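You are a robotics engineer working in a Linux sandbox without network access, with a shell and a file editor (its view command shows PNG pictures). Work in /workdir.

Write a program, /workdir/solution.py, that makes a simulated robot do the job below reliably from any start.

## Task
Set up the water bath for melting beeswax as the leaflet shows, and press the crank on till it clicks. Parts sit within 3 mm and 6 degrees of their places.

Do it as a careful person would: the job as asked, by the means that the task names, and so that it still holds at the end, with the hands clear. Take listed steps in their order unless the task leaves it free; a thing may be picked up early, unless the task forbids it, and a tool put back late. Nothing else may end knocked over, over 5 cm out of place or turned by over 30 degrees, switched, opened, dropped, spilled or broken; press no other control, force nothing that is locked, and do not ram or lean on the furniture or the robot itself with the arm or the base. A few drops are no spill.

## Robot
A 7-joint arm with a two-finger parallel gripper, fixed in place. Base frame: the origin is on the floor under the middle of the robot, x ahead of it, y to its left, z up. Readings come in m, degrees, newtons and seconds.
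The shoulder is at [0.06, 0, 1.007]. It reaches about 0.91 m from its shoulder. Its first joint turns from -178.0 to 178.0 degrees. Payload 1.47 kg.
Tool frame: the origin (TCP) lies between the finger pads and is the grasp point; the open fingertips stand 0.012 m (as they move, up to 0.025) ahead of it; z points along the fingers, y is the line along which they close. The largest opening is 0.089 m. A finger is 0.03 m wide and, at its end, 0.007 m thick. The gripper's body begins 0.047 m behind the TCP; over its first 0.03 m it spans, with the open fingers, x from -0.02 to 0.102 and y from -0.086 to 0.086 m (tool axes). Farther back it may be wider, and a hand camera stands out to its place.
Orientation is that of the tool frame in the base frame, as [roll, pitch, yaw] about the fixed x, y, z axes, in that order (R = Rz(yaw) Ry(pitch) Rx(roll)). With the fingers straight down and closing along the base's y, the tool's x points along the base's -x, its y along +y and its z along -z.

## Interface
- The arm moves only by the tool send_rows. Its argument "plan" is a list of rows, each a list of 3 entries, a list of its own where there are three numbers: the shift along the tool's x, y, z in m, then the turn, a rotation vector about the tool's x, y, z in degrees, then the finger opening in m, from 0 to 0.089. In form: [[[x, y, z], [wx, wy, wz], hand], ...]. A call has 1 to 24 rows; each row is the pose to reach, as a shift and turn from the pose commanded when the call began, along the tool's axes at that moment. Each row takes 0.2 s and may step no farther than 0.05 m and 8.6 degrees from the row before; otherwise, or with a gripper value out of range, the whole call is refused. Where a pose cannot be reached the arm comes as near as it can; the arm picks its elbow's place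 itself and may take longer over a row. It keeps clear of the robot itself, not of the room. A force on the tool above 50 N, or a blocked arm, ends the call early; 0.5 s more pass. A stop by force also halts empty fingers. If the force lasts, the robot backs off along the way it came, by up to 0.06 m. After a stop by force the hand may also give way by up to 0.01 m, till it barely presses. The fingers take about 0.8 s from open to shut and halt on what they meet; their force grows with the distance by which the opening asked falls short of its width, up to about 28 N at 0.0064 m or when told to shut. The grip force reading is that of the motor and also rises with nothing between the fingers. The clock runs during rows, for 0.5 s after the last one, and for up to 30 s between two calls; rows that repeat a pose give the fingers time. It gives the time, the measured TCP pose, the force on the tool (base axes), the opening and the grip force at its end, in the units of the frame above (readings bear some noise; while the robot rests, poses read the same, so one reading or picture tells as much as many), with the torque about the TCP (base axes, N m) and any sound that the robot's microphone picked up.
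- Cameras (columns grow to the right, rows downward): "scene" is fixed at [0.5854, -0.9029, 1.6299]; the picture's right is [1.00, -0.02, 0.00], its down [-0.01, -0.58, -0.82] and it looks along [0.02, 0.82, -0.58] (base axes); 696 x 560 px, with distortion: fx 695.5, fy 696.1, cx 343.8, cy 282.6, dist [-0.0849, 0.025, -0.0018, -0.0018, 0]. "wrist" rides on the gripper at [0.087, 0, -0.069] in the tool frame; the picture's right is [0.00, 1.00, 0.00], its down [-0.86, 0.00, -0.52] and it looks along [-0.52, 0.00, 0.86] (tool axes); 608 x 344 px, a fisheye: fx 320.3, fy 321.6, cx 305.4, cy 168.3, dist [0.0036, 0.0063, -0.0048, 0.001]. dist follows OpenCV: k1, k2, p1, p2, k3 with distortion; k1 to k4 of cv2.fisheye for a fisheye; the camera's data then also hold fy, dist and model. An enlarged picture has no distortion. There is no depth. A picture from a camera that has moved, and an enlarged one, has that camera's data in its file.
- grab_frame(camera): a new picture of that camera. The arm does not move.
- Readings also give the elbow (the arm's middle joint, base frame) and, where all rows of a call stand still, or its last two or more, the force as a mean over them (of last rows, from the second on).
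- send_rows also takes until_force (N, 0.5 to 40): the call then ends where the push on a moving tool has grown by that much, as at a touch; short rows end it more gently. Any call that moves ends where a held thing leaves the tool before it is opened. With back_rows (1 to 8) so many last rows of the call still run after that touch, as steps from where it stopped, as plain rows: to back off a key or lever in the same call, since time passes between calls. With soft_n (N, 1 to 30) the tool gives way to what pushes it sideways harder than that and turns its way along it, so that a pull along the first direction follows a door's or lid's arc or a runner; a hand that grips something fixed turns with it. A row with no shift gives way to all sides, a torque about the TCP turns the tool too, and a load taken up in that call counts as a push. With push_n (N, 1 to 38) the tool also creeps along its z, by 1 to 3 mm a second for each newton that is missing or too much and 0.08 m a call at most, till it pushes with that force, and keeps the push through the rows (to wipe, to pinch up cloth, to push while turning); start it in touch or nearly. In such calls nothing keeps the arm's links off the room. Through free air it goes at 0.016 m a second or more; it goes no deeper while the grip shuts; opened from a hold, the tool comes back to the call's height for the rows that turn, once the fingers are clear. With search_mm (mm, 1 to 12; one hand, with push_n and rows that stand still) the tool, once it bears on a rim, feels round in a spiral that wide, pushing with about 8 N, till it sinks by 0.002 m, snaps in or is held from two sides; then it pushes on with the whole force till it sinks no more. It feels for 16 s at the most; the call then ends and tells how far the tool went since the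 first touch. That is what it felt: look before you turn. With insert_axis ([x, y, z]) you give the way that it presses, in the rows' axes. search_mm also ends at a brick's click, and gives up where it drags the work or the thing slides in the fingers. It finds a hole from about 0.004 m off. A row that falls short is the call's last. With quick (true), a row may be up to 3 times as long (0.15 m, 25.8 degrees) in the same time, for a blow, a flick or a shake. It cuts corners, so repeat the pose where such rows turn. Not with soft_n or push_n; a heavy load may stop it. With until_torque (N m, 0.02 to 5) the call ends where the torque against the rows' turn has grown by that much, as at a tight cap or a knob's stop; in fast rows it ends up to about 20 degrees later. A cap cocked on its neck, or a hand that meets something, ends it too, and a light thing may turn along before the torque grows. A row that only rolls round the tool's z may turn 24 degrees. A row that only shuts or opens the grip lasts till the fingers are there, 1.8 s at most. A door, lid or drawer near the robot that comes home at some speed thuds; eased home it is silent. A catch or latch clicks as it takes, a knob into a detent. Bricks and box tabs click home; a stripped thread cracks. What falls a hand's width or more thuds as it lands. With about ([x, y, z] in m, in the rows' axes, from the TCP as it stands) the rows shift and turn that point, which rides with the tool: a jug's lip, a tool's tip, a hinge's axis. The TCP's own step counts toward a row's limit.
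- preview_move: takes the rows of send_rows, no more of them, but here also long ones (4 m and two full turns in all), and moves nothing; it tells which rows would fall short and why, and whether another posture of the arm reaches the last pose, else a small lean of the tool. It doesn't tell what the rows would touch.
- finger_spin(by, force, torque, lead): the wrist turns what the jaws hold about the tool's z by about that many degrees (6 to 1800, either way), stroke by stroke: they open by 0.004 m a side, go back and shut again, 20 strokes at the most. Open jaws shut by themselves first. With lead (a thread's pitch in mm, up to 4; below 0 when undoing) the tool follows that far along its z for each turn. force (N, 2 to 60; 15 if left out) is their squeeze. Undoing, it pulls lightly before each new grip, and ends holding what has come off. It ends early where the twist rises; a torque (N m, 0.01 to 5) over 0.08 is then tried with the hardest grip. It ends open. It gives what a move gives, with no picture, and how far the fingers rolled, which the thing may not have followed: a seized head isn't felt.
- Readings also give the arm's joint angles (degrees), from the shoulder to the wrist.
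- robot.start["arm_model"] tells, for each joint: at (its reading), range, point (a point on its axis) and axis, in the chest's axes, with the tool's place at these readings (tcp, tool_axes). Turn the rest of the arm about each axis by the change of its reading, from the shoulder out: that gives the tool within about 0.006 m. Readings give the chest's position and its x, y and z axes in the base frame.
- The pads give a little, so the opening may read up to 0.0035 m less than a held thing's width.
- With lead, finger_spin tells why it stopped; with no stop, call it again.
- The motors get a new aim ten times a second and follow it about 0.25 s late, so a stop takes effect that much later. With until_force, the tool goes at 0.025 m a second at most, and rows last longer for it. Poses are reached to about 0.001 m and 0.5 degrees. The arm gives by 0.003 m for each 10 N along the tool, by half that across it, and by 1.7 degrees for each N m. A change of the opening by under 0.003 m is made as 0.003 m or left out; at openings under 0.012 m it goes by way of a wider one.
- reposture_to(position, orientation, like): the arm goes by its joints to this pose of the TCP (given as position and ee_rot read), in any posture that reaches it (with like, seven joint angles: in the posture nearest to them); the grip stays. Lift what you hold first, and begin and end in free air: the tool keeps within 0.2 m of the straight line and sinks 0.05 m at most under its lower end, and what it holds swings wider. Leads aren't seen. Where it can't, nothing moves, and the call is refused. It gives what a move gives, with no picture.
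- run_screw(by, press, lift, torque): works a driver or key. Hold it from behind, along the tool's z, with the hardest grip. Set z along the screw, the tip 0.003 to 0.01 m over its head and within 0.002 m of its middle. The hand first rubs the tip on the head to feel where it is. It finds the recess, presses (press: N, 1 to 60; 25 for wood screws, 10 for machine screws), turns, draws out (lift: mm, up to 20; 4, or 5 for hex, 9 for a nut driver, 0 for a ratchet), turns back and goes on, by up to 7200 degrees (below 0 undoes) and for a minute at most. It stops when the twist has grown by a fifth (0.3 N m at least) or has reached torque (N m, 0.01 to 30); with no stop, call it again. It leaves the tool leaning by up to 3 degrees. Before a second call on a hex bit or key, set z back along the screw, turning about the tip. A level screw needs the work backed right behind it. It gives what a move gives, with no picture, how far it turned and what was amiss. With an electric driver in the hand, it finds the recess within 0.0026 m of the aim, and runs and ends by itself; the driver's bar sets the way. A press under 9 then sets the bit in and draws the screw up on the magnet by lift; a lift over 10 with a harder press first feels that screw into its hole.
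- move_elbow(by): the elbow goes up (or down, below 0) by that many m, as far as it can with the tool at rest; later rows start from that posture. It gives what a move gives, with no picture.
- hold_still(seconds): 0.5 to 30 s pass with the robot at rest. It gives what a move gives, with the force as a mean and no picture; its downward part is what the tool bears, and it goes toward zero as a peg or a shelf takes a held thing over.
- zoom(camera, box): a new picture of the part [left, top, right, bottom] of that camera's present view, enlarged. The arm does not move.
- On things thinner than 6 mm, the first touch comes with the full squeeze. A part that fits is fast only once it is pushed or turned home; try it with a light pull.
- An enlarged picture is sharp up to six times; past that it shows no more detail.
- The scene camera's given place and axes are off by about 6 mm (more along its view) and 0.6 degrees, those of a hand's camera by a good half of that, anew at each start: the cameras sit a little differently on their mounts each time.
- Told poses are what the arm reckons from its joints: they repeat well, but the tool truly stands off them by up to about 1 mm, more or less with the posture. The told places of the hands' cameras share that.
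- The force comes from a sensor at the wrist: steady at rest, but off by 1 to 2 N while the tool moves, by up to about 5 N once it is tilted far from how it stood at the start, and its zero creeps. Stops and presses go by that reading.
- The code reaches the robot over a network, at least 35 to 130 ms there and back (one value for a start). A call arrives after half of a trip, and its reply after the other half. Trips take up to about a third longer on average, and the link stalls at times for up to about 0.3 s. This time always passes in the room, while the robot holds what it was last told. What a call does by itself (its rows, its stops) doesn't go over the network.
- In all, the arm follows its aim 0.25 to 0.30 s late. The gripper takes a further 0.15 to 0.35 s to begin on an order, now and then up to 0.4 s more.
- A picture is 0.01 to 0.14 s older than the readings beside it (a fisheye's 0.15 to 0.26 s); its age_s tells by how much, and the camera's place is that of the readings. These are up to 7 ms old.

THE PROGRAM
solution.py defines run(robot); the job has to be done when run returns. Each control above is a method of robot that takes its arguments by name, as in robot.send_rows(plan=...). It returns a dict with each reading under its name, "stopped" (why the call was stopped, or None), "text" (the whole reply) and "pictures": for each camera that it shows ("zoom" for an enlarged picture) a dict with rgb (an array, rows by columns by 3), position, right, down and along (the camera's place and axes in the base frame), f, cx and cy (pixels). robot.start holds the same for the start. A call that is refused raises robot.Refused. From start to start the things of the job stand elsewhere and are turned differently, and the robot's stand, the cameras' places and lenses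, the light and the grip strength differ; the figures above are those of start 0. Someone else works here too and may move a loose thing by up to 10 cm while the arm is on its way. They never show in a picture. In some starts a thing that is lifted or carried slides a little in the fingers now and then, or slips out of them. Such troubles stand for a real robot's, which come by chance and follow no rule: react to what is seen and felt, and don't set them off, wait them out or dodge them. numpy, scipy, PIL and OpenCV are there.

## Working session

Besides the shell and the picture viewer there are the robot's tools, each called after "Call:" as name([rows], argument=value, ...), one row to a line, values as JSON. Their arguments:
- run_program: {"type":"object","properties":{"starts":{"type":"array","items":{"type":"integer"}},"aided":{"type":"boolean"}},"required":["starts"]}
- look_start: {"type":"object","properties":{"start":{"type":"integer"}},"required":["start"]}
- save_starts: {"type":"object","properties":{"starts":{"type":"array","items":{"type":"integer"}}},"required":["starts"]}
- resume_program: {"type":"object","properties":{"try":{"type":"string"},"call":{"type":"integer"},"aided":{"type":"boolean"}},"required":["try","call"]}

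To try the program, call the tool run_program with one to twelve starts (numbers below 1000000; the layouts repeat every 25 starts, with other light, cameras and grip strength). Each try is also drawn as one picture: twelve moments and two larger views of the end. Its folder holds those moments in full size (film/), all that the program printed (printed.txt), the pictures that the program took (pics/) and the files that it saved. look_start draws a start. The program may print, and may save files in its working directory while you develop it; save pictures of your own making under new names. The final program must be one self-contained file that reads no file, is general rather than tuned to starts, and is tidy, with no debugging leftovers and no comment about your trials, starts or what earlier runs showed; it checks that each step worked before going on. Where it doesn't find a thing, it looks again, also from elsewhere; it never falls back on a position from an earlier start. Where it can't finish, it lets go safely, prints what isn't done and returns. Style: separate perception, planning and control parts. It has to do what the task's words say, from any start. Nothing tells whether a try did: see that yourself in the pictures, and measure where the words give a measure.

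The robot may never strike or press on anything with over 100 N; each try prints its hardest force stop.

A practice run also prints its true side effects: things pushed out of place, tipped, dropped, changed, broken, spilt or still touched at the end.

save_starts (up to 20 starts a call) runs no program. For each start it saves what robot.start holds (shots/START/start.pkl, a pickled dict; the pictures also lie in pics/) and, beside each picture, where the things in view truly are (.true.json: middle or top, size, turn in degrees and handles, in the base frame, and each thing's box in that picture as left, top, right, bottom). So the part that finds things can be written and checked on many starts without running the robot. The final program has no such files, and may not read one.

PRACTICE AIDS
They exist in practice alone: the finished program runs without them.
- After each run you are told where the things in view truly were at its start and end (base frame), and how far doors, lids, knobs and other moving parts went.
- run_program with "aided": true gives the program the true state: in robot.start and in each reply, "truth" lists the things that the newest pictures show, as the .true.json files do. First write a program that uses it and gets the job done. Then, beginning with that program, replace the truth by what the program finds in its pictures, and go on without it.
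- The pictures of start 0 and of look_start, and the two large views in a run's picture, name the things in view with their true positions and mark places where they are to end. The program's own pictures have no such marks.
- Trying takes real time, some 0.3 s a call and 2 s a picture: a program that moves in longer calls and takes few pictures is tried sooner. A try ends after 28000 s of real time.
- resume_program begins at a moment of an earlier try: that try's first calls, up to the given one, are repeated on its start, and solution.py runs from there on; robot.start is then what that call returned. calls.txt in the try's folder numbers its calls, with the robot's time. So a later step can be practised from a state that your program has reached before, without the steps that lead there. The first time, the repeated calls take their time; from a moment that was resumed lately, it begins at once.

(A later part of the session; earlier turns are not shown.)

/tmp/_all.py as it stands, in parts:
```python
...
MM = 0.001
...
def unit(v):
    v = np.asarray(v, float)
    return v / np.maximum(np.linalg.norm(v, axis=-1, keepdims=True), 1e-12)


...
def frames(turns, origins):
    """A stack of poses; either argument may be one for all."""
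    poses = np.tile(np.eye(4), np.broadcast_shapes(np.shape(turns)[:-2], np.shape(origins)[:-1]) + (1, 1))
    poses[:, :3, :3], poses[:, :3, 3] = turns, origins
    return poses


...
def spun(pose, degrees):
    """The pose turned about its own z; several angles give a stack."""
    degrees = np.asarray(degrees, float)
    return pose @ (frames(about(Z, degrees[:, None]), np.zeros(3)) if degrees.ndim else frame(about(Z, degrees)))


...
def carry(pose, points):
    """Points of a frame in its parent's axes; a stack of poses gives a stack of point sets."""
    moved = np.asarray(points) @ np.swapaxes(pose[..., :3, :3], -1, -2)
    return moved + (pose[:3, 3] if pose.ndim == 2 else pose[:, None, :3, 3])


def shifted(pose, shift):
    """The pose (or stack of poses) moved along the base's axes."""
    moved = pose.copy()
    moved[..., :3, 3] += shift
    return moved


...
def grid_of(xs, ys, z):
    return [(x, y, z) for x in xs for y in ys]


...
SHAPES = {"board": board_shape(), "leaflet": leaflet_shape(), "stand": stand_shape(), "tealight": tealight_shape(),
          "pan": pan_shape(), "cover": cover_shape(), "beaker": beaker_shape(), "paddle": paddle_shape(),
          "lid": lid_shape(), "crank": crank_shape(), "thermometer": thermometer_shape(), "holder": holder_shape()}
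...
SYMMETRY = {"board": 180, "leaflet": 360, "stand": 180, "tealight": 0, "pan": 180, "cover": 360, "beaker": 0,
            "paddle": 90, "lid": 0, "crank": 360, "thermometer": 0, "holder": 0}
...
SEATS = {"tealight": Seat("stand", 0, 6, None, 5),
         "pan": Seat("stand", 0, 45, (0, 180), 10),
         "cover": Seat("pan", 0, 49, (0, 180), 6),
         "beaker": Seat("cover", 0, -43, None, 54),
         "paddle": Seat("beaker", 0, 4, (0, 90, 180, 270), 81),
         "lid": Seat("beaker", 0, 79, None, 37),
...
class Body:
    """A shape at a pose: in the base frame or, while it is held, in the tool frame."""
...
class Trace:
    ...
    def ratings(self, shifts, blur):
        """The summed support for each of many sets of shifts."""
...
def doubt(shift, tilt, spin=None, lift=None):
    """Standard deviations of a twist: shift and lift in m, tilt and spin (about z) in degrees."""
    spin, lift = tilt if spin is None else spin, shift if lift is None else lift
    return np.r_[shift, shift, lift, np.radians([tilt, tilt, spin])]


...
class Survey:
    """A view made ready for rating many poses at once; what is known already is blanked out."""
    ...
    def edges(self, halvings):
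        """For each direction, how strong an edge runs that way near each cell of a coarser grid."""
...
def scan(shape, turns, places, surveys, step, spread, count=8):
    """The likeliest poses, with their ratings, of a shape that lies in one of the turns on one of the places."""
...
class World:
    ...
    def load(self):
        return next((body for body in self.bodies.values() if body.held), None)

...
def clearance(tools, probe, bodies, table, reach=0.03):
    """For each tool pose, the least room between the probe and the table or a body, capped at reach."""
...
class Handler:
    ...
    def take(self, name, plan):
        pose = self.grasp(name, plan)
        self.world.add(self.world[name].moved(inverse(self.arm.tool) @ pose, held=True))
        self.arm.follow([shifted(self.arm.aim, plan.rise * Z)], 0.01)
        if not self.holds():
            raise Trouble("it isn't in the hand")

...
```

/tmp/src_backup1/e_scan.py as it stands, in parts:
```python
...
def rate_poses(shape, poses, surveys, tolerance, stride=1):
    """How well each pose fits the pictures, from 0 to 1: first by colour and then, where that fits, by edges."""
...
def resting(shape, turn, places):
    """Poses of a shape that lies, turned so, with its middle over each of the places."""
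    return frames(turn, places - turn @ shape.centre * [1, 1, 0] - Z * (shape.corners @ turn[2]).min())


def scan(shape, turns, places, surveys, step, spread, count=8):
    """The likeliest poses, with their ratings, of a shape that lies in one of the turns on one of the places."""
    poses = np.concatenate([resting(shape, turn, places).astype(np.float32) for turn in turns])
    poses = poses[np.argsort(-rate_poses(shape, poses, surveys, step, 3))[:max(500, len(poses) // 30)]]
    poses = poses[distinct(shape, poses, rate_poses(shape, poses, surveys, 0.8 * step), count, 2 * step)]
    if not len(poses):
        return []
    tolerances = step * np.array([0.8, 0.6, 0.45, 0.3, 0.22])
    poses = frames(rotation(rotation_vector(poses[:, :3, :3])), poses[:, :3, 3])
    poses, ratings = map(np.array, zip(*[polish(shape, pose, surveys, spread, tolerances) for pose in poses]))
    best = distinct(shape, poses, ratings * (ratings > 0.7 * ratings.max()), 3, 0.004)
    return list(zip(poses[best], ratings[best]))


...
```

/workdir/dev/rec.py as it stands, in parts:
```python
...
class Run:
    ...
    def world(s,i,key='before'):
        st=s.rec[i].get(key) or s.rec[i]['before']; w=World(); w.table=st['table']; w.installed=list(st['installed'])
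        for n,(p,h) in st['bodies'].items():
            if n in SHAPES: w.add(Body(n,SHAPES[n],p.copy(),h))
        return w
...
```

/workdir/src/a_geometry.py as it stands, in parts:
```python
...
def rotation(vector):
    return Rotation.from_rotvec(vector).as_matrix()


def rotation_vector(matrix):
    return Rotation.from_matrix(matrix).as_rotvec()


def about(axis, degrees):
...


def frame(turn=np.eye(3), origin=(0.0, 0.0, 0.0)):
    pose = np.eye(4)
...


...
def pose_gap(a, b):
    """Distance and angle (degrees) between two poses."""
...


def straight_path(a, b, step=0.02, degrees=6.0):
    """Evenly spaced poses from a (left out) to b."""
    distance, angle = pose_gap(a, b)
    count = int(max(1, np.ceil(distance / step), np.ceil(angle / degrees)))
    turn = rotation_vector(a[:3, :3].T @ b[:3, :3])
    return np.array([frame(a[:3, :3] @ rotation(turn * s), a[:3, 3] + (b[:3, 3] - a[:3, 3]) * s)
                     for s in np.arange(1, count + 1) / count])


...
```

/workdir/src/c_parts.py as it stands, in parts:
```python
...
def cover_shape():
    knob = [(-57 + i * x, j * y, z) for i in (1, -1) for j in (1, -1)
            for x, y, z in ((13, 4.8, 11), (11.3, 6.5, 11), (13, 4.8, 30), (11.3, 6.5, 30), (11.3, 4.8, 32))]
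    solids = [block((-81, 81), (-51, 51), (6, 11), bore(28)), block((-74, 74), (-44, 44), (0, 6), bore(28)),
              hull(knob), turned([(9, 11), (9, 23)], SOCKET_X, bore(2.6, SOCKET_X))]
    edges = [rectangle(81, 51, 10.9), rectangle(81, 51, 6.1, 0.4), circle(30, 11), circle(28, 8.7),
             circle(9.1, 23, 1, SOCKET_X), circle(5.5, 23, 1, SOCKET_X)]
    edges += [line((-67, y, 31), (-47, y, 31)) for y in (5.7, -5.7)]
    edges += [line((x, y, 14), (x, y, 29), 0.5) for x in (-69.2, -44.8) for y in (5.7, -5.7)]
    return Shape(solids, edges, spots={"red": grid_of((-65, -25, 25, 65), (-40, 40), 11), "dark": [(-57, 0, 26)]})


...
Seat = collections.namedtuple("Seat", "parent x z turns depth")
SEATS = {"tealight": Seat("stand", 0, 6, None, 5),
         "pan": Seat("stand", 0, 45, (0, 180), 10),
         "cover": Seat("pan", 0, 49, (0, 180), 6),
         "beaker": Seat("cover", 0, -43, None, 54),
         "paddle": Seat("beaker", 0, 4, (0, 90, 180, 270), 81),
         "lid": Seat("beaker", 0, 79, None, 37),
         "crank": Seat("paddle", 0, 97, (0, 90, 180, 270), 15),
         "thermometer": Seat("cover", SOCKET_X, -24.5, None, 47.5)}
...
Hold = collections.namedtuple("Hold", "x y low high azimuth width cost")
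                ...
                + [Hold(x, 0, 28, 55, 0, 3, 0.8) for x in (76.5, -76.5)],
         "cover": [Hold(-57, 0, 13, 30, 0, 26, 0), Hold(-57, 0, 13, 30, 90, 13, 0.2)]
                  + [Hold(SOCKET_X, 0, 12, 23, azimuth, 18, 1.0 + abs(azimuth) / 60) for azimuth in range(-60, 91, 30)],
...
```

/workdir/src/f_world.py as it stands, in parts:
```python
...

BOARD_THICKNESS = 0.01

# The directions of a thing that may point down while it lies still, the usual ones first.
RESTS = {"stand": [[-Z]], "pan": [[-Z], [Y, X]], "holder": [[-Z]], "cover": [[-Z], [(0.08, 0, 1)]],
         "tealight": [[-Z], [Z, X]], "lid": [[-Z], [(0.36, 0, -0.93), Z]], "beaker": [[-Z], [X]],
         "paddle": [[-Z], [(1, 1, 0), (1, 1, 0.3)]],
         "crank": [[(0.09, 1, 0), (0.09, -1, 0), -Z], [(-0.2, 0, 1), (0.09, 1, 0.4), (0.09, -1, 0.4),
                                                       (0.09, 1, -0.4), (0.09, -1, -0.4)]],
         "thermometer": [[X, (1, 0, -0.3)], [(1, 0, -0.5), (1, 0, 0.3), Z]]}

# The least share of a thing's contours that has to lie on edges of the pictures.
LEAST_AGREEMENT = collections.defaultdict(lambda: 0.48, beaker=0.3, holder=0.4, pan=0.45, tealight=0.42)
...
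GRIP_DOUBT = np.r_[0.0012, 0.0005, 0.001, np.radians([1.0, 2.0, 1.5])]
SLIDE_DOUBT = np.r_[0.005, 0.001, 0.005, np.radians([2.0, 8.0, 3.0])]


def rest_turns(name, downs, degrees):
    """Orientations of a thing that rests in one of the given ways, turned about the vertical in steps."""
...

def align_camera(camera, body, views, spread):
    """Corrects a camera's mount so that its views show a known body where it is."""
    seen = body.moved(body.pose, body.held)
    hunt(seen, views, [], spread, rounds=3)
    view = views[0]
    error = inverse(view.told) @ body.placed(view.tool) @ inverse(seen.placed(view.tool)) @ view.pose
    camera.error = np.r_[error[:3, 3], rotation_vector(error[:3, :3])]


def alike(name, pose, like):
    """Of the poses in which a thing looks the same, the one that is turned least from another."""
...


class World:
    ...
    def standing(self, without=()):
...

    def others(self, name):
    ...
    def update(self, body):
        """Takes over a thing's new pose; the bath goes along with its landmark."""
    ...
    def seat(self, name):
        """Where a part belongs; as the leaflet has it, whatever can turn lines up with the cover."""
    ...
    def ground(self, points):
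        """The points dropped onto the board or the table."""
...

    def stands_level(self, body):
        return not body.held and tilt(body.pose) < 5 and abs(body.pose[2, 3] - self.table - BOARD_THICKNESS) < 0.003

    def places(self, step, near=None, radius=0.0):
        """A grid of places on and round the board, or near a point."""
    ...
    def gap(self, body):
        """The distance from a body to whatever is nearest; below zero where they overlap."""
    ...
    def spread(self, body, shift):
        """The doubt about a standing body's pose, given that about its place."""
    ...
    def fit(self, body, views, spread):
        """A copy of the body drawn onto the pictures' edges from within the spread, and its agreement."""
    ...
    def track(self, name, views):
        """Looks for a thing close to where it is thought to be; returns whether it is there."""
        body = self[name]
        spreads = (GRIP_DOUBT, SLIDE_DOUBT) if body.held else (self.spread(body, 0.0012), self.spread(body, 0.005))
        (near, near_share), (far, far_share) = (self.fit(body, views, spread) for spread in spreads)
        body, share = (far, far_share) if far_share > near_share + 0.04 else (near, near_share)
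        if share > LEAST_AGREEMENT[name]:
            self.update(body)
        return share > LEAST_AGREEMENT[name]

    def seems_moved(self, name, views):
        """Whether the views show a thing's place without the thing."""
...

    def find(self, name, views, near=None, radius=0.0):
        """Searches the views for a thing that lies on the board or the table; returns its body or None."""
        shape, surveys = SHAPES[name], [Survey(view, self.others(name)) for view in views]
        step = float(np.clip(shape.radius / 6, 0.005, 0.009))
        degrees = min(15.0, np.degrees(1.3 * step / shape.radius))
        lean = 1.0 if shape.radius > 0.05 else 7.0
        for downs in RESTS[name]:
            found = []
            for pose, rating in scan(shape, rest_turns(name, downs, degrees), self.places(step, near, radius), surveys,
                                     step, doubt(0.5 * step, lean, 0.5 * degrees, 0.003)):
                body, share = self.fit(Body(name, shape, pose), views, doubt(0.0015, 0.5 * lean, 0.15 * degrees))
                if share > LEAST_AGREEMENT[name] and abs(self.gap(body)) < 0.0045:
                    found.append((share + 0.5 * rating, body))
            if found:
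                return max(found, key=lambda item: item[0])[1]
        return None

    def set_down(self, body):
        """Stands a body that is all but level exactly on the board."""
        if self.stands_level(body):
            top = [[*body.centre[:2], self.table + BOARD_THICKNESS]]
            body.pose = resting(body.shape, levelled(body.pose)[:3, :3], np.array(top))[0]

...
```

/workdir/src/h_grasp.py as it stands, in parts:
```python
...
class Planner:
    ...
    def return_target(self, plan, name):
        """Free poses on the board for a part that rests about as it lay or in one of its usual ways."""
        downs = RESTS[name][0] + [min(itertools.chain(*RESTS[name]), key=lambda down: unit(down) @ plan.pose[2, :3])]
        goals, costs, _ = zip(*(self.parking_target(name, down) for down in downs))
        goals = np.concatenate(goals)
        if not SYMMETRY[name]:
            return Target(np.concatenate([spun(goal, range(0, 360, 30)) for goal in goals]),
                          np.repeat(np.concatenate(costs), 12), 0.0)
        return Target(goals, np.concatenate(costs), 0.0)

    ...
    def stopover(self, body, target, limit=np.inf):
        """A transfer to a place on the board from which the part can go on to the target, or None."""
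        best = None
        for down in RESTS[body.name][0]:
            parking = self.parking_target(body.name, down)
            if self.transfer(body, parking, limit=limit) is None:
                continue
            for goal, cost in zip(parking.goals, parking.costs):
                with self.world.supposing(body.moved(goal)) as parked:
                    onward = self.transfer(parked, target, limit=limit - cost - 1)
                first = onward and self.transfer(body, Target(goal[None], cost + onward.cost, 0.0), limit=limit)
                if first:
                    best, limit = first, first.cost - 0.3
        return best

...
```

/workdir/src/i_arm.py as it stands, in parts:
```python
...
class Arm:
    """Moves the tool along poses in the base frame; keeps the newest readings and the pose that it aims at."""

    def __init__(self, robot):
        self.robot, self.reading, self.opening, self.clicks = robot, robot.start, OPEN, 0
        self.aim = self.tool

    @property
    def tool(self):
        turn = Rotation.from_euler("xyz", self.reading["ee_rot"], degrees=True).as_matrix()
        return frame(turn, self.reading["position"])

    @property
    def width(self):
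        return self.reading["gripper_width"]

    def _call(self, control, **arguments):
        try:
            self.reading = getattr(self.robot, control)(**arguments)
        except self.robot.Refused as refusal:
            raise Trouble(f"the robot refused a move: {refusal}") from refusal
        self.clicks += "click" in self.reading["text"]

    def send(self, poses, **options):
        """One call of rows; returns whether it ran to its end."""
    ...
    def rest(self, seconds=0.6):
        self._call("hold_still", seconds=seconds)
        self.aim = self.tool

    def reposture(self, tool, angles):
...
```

```bash
cd /workdir && grep -n -B14 -A10 'snap' runs/011_start6/log.txt | cut -c1-210 | head -50; grep -n -B6 -A3 'snap' runs/011_start2/log.txt | cut -c1-210 | head -24
```

```text
309-[73] track cover True d[0.0, -0.2, 0.2] r[-0.0, -0.1, -0.1] agree [0.82, 0.65] vs truth [-0.3, 0.2, -0.5] tilt 0.4/0 0.2s
310-[74] match crank d[0.1, -0.0, -0.2] r[0.0, 0.3, -0.0] [0.8, 0.67] cover d[-0.1, -0.0, -0.0] r[-0.0, -0.0, -0.0] [0.82, 0.65] paddle d[0.0, 0.1, 0.0] r[0.1, -0.0, -0.0] [0.66, 0.72] slip [[0.0, 0.1, 0.0], [-
311-  #237 send t318 n2 {'until_force': 3.5} [723.6, 142.2, 966.8] F [0.4, 1.0, 0.0] w 21.6 q [-7, 27, 24, 91, -17, 41, 13] 
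312-      lag [-0.1, -0.3, -0.4] 0.09
313-  #238 send t319 n5 {'until_force': 3.5} [723.7, 141.8, 956.5] F [0.5, 0.9, -0.2] w 21.6 q [-7, 27, 24, 92, -17, 39, 13] 
314-      lag [-0.0, -0.7, 0.3] 0.09
315-  #239 send t322 n9 {'until_force': 3.5} [723.7, 141.8, 946.7] F [0.4, 1.1, 0.4] w 21.6 q [-7, 28, 23, 93, -17, 38, 14] 
316-      lag [-0.0, -0.7, -0.5] 0.09
317-  #240 send t323 n2 {'until_force': 3.5} [723.9, 142.0, 941.4] F [0.3, 0.9, 1.9] w 21.6 q [-7, 28, 23, 93, -18, 37, 14] 
318-      lag [0.2, -0.5, 1.2] 0.16
319-  #241 send t325 n10 {'until_force': 3.5} [723.7, 141.8, 941.2] F [0.0, 0.9, 1.3] w 21.6 q [-7, 28, 23, 93, -18, 37, 14] stopped in row 6: TOUCH
320-lowered to 4.0
321-  #242 send t328 n13 {'until_force': 22.0} [724.8, 142.9, 940.7] F [-1.0, 0.2, 12.8] w 21.6 q [-7, 28, 23, 93, -18, 37, 14] 
322-      lag [1.1, 1.1, 11.0] 0.63
323:  #243 send t331 n12 {'until_force': 22.0} [726.1, 143.9, 939.2] F [-2.5, -0.6, 23.0] w 21.6 q [-6, 28, 22, 94, -19, 35, 15] heard: snap
324-      lag [2.4, 2.1, 20.0] 1.31
325-      rest [2.5, 2.2, 20.0] 1.41 F [-2.0, -0.2, 23.1]
326-  #245 send t334 n2  [725.5, 144.1, 939.5] F [0.5, 1.4, 0.2] w 30.4 q [-6, 28, 22, 94, -18, 35, 15] 
327-      lag [-0.7, 0.1, 0.3] 0.0
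328-  #246 send t336 n8  [704.3, 138.7, 964.4] F [0.3, 1.2, 0.3] w 30.4 q [-8, 23, 24, 97, -15, 38, 12] 
329-      lag [-1.5, -1.6, -20.3] 1.43
330-      rest [-1.4, -1.6, -20.5] 1.43 F [0.2, 1.2, 0.2]
331-[75] track crank True d[-4.1, -0.3, 1.1] r[-0.0, 1.6, -0.5] agree [0.84, 0.76] vs truth [-0.4, 0.0, -1.6] tilt 0.3/0 0.2s
332-== install crank done at call 249; misfit [3.5, 0.6]
333-  #250 send t340 n5  [729.1, 143.6, 979.3] F [0.5, 0.4, 0.0] w 0.0 q [0, 38, 20, 66, -16, 68, 19] 
331-  #273 send t368 n2 {'until_force': 3.5} [656.1, -333.3, 932.3] F [0.0, 0.7, 0.9] w 58.1 q [-3, 30, -34, 98, 63, 37, -75] 
332-      lag [0.6, -0.1, 0.9] 0.13
333-  #274 send t370 n10 {'until_force': 3.5} [655.9, -333.6, 932.2] F [0.3, 0.3, 0.7] w 58.1 q [-4, 30, -34, 98, 63, 37, -75] stopped in row 7: TOUCH
334-lowered to 3.8
335-  #275 send t373 n13 {'until_force': 22.0} [657.0, -334.8, 930.8] F [-1.1, 2.0, 12.1] w 58.1 q [-4, 30, -33, 98, 64, 36, -77] 
336-      lag [1.1, -1.2, 10.1] 0.93
337:  #276 send t376 n12 {'until_force': 22.0} [658.6, -334.7, 929.1] F [-1.3, 2.5, 21.0] w 58.1 q [-5, 30, -32, 98, 66, 35, -78] heard: snap
338-      lag [2.7, -1.1, 18.9] 1.91
339-      rest [2.7, -1.2, 18.9] 2.0 F [-1.2, 2.3, 20.9]
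340-  #278 send t380 n2  [658.4, -334.4, 929.5] F [0.5, 0.3, -0.5] w 67.3 q [-5, 30, -32, 99, 66, 35, -78] 
```

```bash
cd /workdir && python3 - <<'P'
import re
def sub(path, old, new, count=1):
    s=open(path).read()
    assert old in s, (path, old[:60])
    open(path,'w').write(s.replace(old,new,count))
open('dev/sub.py','w').write('''def sub(path, old, new, count=1):
    path='/workdir/'+path; s=open(path).read()
    assert old in s, (path, old[:60])
    open(path,'w').write(s.replace(old,new,count))
''')
c='src/c_parts.py'
sub(c,"((13, 4.8, 11), (11.3, 6.5, 11), (13, 4.8, 30), (11.3, 6.5, 30), (11.3, 4.8, 32))","((14, 5, 11), (12, 7, 11), (14, 5, 30), (12, 7, 30), (12, 5, 32))")
sub(c,"Hold(-57, 0, 13, 30, 0, 26, 0), Hold(-57, 0, 13, 30, 90, 13, 0.2)","Hold(-57, 0, 13, 30, 0, 28, 0), Hold(-57, 0, 13, 30, 90, 14, 0.2)")
sub(c,'''Seat("stand", 0, 6, None, 5)''','''Seat("stand", 0, 6.5, None, 4.5)''')
sub(c,'''Seat("stand", 0, 45, (0, 180), 10)''','''Seat("stand", 0, 45.7, (0, 180), 9.3)''')
sub(c,'''Seat("pan", 0, 49, (0, 180), 6)''','''Seat("pan", 0, 48.7, (0, 180), 6.3)''')
sub(c,'''Seat("cover", 0, -43, None, 54)''','''Seat("cover", 0, -41.5, None, 52.5)''')
sub(c,'''Seat("beaker", 0, 4, (0, 90, 180, 270), 81)''','''Seat("beaker", 0, 5.3, (0, 90, 180, 270), 79.7)''')
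sub(c,'''Seat("beaker", 0, 79, None, 37)''','''Seat("beaker", 0, 78.7, None, 38.6)''')
sub(c,'''Seat("paddle", 0, 97, (0, 90, 180, 270), 15)''','''Seat("paddle", 0, 99.5, (0, 90, 180, 270), 12.5)''')
P
grep -h 'lowered\|^==' runs/011_start[26]/log.txt | tr '\n' ' ' | sed 's/== install//g; s/done at call [0-9]*;//g'; echo; cat shots/0/pics/*scene.true.json 2>/dev/null | python3 -c "
import sys,json
d=json.load(sys.stdin)
for t in (d['things'] if isinstance(d,dict) else d): print({k:v for k,v in t.items() if k!='box'})
" | cut -c1-260
```

```text
lowered to 1.1  tealight  misfit [0.9, 0.3] lowered to 1.1  pan  misfit [1.4, 0.2] lowered to 0.3  cover  misfit [0.9, 0.5] lowered to 1.1  beaker  misfit [1.6, 0.2] lowered to 0.4  paddle  misfit [1.8, 0.4] lowered to -0.1  lid  misfit [0.3, 0.2] lowered to 3.8  crank  misfit [5.4, 3.5] lowered to 0.4 lowered to 0.5 lowered to 0.1 lowered to 0.5 lowered to 0.4 lowered to 0.1 lowered to 0.3 lowered to 0.2 lowered to 0.8  tealight  misfit [1.2, 0.4] lowered to 0.1  pan  misfit [0.4, 0.4] lowered to -0.1  cover  misfit [0.5, 0.6] lowered to 1.5  beaker  misfit [1.3, 0.1] lowered to 3.3 lowered to 1.3  paddle  misfit [1.5, 0.6] lowered to 0.5  lid  misfit [0.6, 0.7] lowered to 4.0  crank  misfit [3.5, 0.6] lowered to 0.5 lowered to 0.6 lowered to 0.2 lowered to 0.5 lowered to 0.6 lowered to 0.7 lowered to 0.7 lowered to 0.4 
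{'name': 'warmer stand', 'centre': [0.688, 0.211, 0.778], 'size': [0.176, 0.116, 0.055], 'yaw': -91.0, 'tilt': 0, 'foot_top_z': [0.75, 0.805]}
{'name': 'unlit tea light', 'centre': [0.492, 0.153, 0.758], 'size': [0.038, 0.038, 0.016], 'yaw': -45.0, 'tilt': 0, 'foot_top_z': [0.75, 0.766]}
{'name': 'oblong water pan', 'centre': [0.503, 0.402, 0.778], 'size': [0.156, 0.096, 0.055], 'yaw': -102.0, 'tilt': 0, 'foot_top_z': [0.75, 0.805]}
{'name': 'red pan cover', 'centre': [0.832, 0.084, 0.766], 'size': [0.162, 0.102, 0.032], 'yaw': 40.0, 'tilt': 0, 'foot_top_z': [0.75, 0.782]}
{'name': 'melting beaker', 'centre': [0.342, 0.3, 0.793], 'size': [0.054, 0.054, 0.085], 'yaw': -174.0, 'tilt': 0, 'foot_top_z': [0.75, 0.835]}
{'name': 'stirring paddle', 'centre': [0.432, 0.213, 0.806], 'size': [0.044, 0.044, 0.112], 'yaw': -45.0, 'tilt': 0, 'foot_top_z': [0.75, 0.862]}
{'name': 'beaker lid', 'centre': [0.535, 0.04, 0.758], 'size': [0.057, 0.057, 0.016], 'yaw': 40.0, 'tilt': 0, 'foot_top_z': [0.75, 0.766]}
{'name': 'dial thermometer', 'centre': [0.683, -0.05, 0.768], 'size': [0.035, 0.035, 0.066], 'yaw': 116.0, 'tilt': 90, 'foot_top_z': [0.75, 0.785]}
{'name': 'stirring crank', 'centre': [0.593, 0.003, 0.76], 'size': [0.058, 0.022, 0.029], 'yaw': 52.0, 'tilt': 90, 'foot_top_z': [0.746, 0.773]}
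{'name': 'beige prep board', 'centre': [0.616, 0.177, 0.745], 'size': [0.66, 0.32, 0.01], 'yaw': -45.0, 'tilt': 0, 'foot_top_z': [0.74, 0.75]}
```

```bash
cd /workdir && python3 - <<'P'
exec(open('dev/sub.py').read())
g='src/a_geometry.py'
sub(g,'''def straight_path(a, b, step=0.02, degrees=6.0):
    """Evenly spaced poses from a (left out) to b."""
    distance, angle = pose_gap(a, b)
    count = int(max(1, np.ceil(distance / step), np.ceil(angle / degrees)))
    turn = rotation_vector(a[:3, :3].T @ b[:3, :3])
    return np.array([frame(a[:3, :3] @ rotation(turn * s), a[:3, 3] + (b[:3, 3] - a[:3, 3]) * s)
                     for s in np.arange(1, count + 1) / count])
''','''def between(a, b, share):
    """The pose that share of the way from a to b."""
    turn = rotation_vector(a[:3, :3].T @ b[:3, :3])
    return frame(a[:3, :3] @ rotation(turn * share), a[:3, 3] + (b[:3, 3] - a[:3, 3]) * share)


def straight_path(a, b, step=0.02, degrees=6.0):
    """Evenly spaced poses from a (left out) to b."""
    distance, angle = pose_gap(a, b)
    count = int(max(1, np.ceil(distance / step), np.ceil(angle / degrees)))
    return np.array([between(a, b, share) for share in np.arange(1, count + 1) / count])
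''')
w='src/f_world.py'
sub(w,'''# The least share of a thing's contours''','''# Turned so, a thing shows nearly the same edges.
LOOK_ALIKES = {"cover": frame(about(Z, 180)), "beaker": frame(about(X, 180), 0.085 * Z)}

# The least share of a thing's contours''')
sub(w,'''        if share > LEAST_AGREEMENT[name]:
            self.update(body)
        return share > LEAST_AGREEMENT[name]
''','''        if not self.is_credible(body, share):
            return False
        self.update(body)
        return True

    def is_credible(self, body, share):
        """Whether a fit agrees well enough with the pictures and, unless the hand holds the thing, rests on something."""
        is_loose = not body.held and body.name not in self.installed
        return share > LEAST_AGREEMENT[body.name] and not (is_loose and abs(self.gap(body)) > 0.0045)
''')
s=open(w).read()
a=s.index('    def find(self'); b=s.index('    def set_down')
s=s[:a]+'''    def find(self, name, views, near=None, radius=0.0):
        """Searches the views for a thing that lies on the board or the table; returns its body or None."""
        shape, surveys = SHAPES[name], [Survey(view, self.others(name)) for view in views]
        step = float(np.clip(shape.radius / 6, 0.005, 0.009))
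        degrees = min(15.0, np.degrees(1.3 * step / shape.radius))
        lean, found = 1.0 if shape.radius > 0.05 else 7.0, []
        for rarity, downs in enumerate(RESTS[name]):
            if found and near is None:
                break
            for pose, rating in scan(shape, rest_turns(name, downs, degrees), self.places(step, near, radius), surveys,
                                     step, doubt(0.5 * step, lean, 0.5 * degrees, 0.003)):
                for guess in [pose, pose @ LOOK_ALIKES[name]] if name in LOOK_ALIKES else [pose]:
                    body, share = self.fit(Body(name, shape, guess), views, doubt(0.0015, 0.5 * lean, 0.15 * degrees))
                    if self.is_credible(body, share):
                        found.append((share + 0.5 * rating - 0.04 * rarity, body))
        return max(found, key=lambda item: item[0])[1] if found else None

'''+s[b:]
open(w,'w').write(s)

i='src/i_arm.py'
sub(i,'''    def _call(self, control''','''    @property
    def force(self):
        return np.array(self.reading["ft_force"])

    @property
    def elbow_swing(self):
        """Degrees by which the upper arm is rolled out of the posture that the plans assume."""
        return abs(self.reading["joint angles"][2])

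    def _call(self, control''')
sub(i,'''        self.clicks += "click" in self.reading["text"]
''','''        sounds = self.reading["text"].partition("heard:")[2].partition("\\n")[0]
        self.clicks += "snap" in sounds or "click" in sounds
''')
sub(i,'''        self._call("hold_still", seconds=seconds)
        self.aim = self.tool
''','''        """Waits in free air, where the measured pose tells what the arm truly aims at."""
        self._call("hold_still", seconds=seconds)
        self.aim = between(self.aim, self.tool, 0.6)

    def raise_elbow(self):
        self._call("move_elbow", by=0.3)
''')
P
sed -n 1,60p dev/t7.py
```

```text
exec(open('/workdir/dev/lib.py').read())
import json,types
def truth(s):
    t={}
    for f in glob.glob(f'/workdir/shots/{s%25}/pics/*.true.json')+glob.glob(f'/workdir/shots/{s%25+25}/pics/*.true.json'):
        t.update({NAMES.get(x['name']):x for x in json.load(open(f))['things']})
    return t
def loadviews(path):
    d=pickle.load(open(path,'rb')); st=d['start']
    eyes=types.SimpleNamespace(wrist=Camera('wrist',st['pictures']['wrist'],doubt(0.004,0.4),doubt(0.0003,0.03)),scene=Camera('scene',st['pictures']['scene'],doubt(0.008,0.7),doubt(0.0007,0.01)))
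    views=[]
    for e in d['views']:
        v=View.__new__(View); v.__dict__.update(e); v.camera=getattr(eyes,e['camera']); v._levels={}; v._oriented=None; v.hand=[hand_body(v.opening)]+[CAMERA_BODY]*(e['camera']!='wrist'); views.append(v)
    return d,eyes,views
def level(p): return frame(about(Z,heading(p[:3,0])),p[:3,3])
def do(s,path,show=False,verbose=False):
    d,eyes,views=loadviews(path); tr=truth(s); DBG.clear()
    w=World(); w.add(Body('board',SHAPES['board'],level(d['board'])))
    views=views[1:]
    t0=time.time(); w.calibrate(eyes,views); t1=time.time()
    e0=eyes.wrist.error.copy()
    lf=Body('leaflet',SHAPES['leaflet'],w['board'].pose@frame(origin=(0,0.1935,0))); w.add(lf)
    out=[]
    for n in ('stand','cover','tealight','lid','pan','paddle','crank','holder','beaker','thermometer'):
        t2=time.time(); b=w.find(n,views)
        if b is None: out.append(f'{n[:5]}:MISSING'); continue
        w.add(b)
        if n=='lid':
            w.refine(eyes,views,['stand','cover','lid','tealight'],[0.0015,0.001,0.0007,0.0005,0.0004,0.0004]); w.level_board(w['stand'].pose[2,3])
    for n,b in w.bodies.items():
        if n in tr and n not in('leaflet','board'): out.append(f"{n[:5]}:{np.linalg.norm(b.centre-tr[n]['centre'])*1000:.1f}/{abs(angle_between(b.pose[:3,2],Z)-tr[n]['tilt']):.0f}/{agreement(b,views,w.others(n)):.2f}")
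    print(s,'%.0f+%.0fs'%(t1-t0,time.time()-t1),' '.join(out),'tab %.4f'%w.table,((eyes.wrist.error-e0)*1000).round(1),flush=True)
    if verbose:
        for x in DBG: print('   ',x)
    if show: mont([overlay(v,w.standing(),w.standing()) for v in views],4,'/workdir/pics/a.png',500)
    return w,eyes,views
if __name__=='__main__':
    ss=[int(a) for a in sys.argv[1:]]
    for s in ss: do(s,sorted(glob.glob(f'/workdir/runs/0[01][089]_start{s}/data.pkl'))[-1],len(ss)==1,len(ss)==1)
```

```bash
cd /workdir && python3 - <<'P'
exec(open('dev/sub.py').read())
e='src/e_scan.py'
s=open(e).read()
a=s.index('def scan(shape'); b=s.index("    poses = poses[np.argsort(-rate_poses(shape, poses, surveys, step, 3))")
s=s[:a]+'''class Relief:
    """How high the table and the things on it stand, as a map."""

    CELL, CELLS = 0.004, 400

    def __init__(self, middle, ground, bodies):
        self.corner = middle[:2] - self.CELL * self.CELLS / 2
        cells = np.moveaxis(np.indices((self.CELLS, self.CELLS)), 0, -1).reshape(-1, 2)
        self.heights = ground(np.c_[self.corner + self.CELL * cells, np.zeros(len(cells))])[:, 2].astype(np.float32)
        for body in bodies:
            skin = carry(body.pose, body.shape.skin(0.7 * self.CELL))
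            np.maximum.at(self.heights, self._index(skin[:, :2] - self.corner), skin[:, 2])

    def _index(self, offsets):
        return np.rint(offsets / self.CELL).astype(np.int32) @ np.array([self.CELLS, 1], np.int32)

    def lay(self, shape, turns, places):
        """The poses in which a shape, turned in these ways and let down over the places, is held up all round."""
        spacing, slack = max(self.CELL, shape.radius / 8), 0.002 + 0.08 * shape.radius
        skin, rim = shape.skin(spacing), np.ones((int(spacing / self.CELL),) * 2)
        heights = cv2.dilate(self.heights.reshape(self.CELLS, -1), rim).ravel()
        sides, cells = about(Z, np.arange(0, 360, 45)[:, None])[:, :2, 0], self._index(places[:, :2] - self.corner)
        poses = []
        for turn in turns:
            points = ((skin - skin.mean(0)) @ turn.T).astype(np.float32)
            points = points[points[:, 2].argsort()]
            points = points[np.unique(np.rint(points[:, :2] / spacing) @ [1000, 1], return_index=True)[1]]
            lifts = heights.take(cells[:, None] + self._index(points[:, :2]), mode="clip") - points[:, 2]
            lift = lifts.max(1, keepdims=True)
            firm = ((lifts > lift - slack) @ (points[:, :2] @ sides.T > -slack).astype(np.float32)).all(1)
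            poses.append(frames(turn, np.c_[places[firm, :2], lift[firm]] - turn @ skin.mean(0)).astype(np.float32))
        return np.concatenate(poses)


def scan(shape, poses, surveys, step, spread, count=8):
    """The likeliest of many coarse poses, polished and with their ratings."""
'''+s[b:]
open(e,'w').write(s)

w='src/f_world.py'
s=open(w).read()
a=s.index('# The directions of a thing that may point down'); b=s.index('# Turned so, a thing')
s=s[:a]+'''# The directions of a thing that usually point down while it lies on the board, where that isn't its foot.
RESTS = collections.defaultdict(lambda: [-Z], crank=[(0.09, 1, 0), (0.09, -1, 0), -Z], thermometer=[X, (1, 0, -0.3)])

'''+s[b:]
a=s.index('def align_camera')
s=s[:a]+'''def all_downs(name, degrees):
    """Directions all round a thing, about so far apart, of which no two are alike."""
    downs = []
    for slope in np.linspace(0, 180, int(180 / degrees) + 1):
        count = max(1, round(SYMMETRY[name] * np.sin(np.radians(slope)) / degrees))
        downs += [about(Z, SYMMETRY[name] * index / count) @ about(Y, slope) @ Z for index in range(count)]
    return downs


'''+s[a:]
a=s.index('    def find(self'); b=s.index('    def set_down')
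s=s[:a]+'''    def guesses(self, name, places, degrees):
        """Sets of poses that a thing may be in: at rest as usual, on its way into its seat, and heaped on anything."""
        shape = SHAPES[name]
        yield np.concatenate([resting(shape, turn, places).astype(np.float32)
                              for turn in rest_turns(name, RESTS[name], degrees)])
        if name in SEATS and list(SEATS)[len(self.installed) - 1:][:1] == [name]:
            shifts = [spot for z in np.arange(0, SEATS[name].depth + 6, 4) for spot in grid_of((-4, 0, 4), (-4, 0, 4), z)]
            seats = spun(self.seat(name), np.arange(0, max(SYMMETRY[name], 1), degrees))
            yield np.concatenate([shifted(seats, shift) for shift in np.array(shifts) * MM])
        if name in SEATS:
            relief, degrees = Relief(self["board"].centre, self.ground, self.standing([name, *FIXTURES])), max(degrees, 12)
            yield relief.lay(shape, rest_turns(name, all_downs(name, degrees), degrees), places)

    def find(self, name, views, near=None, radius=0.0, thorough=False):
        """Searches the views for a thing that isn't in the hand; returns its body or None.

        Unusual poses are tried only by a thorough search, and only till one fits beyond doubt."""
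        shape, surveys = SHAPES[name], [Survey(view, self.others(name)) for view in views]
        step = float(np.clip(shape.radius / 6, 0.005, 0.009))
        degrees, found = min(15.0, np.degrees(1.3 * step / shape.radius)), []
        for rarity, poses in enumerate(self.guesses(name, self.places(step, near, radius), degrees)):
            lean = 7.0 if shape.radius < 0.05 else 5.0 if rarity else 1.0
            for pose, rating in scan(shape, poses, surveys, step, doubt(0.5 * step, lean, 0.5 * degrees, 0.003)):
                for guess in [pose, pose @ LOOK_ALIKES[name]] if name in LOOK_ALIKES else [pose]:
                    body, share = self.fit(Body(name, shape, guess), views, doubt(0.0015, 0.5 * lean, 0.15 * degrees))
                    if self.is_credible(body, share - 0.02 * rarity):
                        found.append((share + 0.5 * rating - 0.02 * rarity, share, body))
            if not thorough or any(share > LEAST_AGREEMENT[name] + 0.2 for _, share, _ in found):
                break
        return max(found, key=lambda item: item[0])[2] if found else None

'''+s[b:]
s=s.replace('''BOARD_THICKNESS = 0.01
''','''BOARD_THICKNESS = 0.01
FIXTURES = ["board", "leaflet"]
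''')
s=s.replace('''SLIDE_DOUBT = np.r_[0.005, 0.001, 0.005, np.radians([2.0, 8.0, 3.0])]
''','''SLIDE_DOUBT = np.r_[0.005, 0.001, 0.005, np.radians([2.0, 8.0, 3.0])]
''')
open(w,'w').write(s)
sub(w,'''        spreads = (GRIP_DOUBT, SLIDE_DOUBT) if body.held else (self.spread(body, 0.0012), self.spread(body, 0.005))
        (near, near_share), (far, far_share) = (self.fit(body, views, spread) for spread in spreads)
        body, share = (far, far_share) if far_share > near_share + 0.04 else (near, near_share)
        if not self.is_credible(body, share):
            return False
        self.update(body)
        return True
''','''        spreads = ([GRIP_DOUBT, SLIDE_DOUBT, 2 * SLIDE_DOUBT] if body.held
                   else [self.spread(body, 0.0012), self.spread(body, 0.005)])
        fits = [self.fit(body, views, spread) for spread in spreads]
        body, share = fits[np.argmax([share - 0.04 * index for index, (_, share) in enumerate(fits)])]
        if not self.is_credible(body, share):
            return False
        self.update(body)
        return True
''')
h='src/h_grasp.py'
sub(h,'''        downs = RESTS[name][0] + [min(itertools.chain(*RESTS[name]), key=lambda down: unit(down) @ plan.pose[2, :3])]
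''','''        downs = RESTS[name] + [-plan.pose[2, :3]] * self.world.lies_on_ground(name, plan.pose)
''')
sub(h,"for down in RESTS[body.name][0]:","for down in RESTS[body.name]:")
sub(w,'''    def stands_level(self, body):''','''    def lies_on_ground(self, name, pose):
        """Whether a thing at that pose touches nothing but the board or the table."""
        skin = SHAPES[name].skin(max(0.003, SHAPES[name].radius / 14))
        things = self.standing([name, *FIXTURES])
        return bool(clearance(pose[None], np.c_[skin, np.zeros(len(skin))], things, -np.inf)[0] > 0.004)

    def stands_level(self, body):''')
P
grep -n "radius / 14\|radius / 8" src/*.py | cut -c1-170
```

```text
src/e_scan.py:178:        spacing, slack = max(self.CELL, shape.radius / 8), 0.002 + 0.08 * shape.radius
src/f_world.py:138:        skin = SHAPES[name].skin(max(0.003, SHAPES[name].radius / 14))
src/f_world.py:155:        skin = body.shape.skin(max(0.003, body.shape.radius / 14))
src/g_plan.py:80:    skin = carry(load.pose, load.shape.skin(max(0.003, load.shape.radius / 14)))
src/h_grasp.py:76:        obstacles, skin = self.world.standing([name, "board"]), shape.skin(max(0.004, shape.radius / 8))
src/h_grasp.py:192:        skin = body.shape.skin(max(0.003, body.shape.radius / 14))
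```

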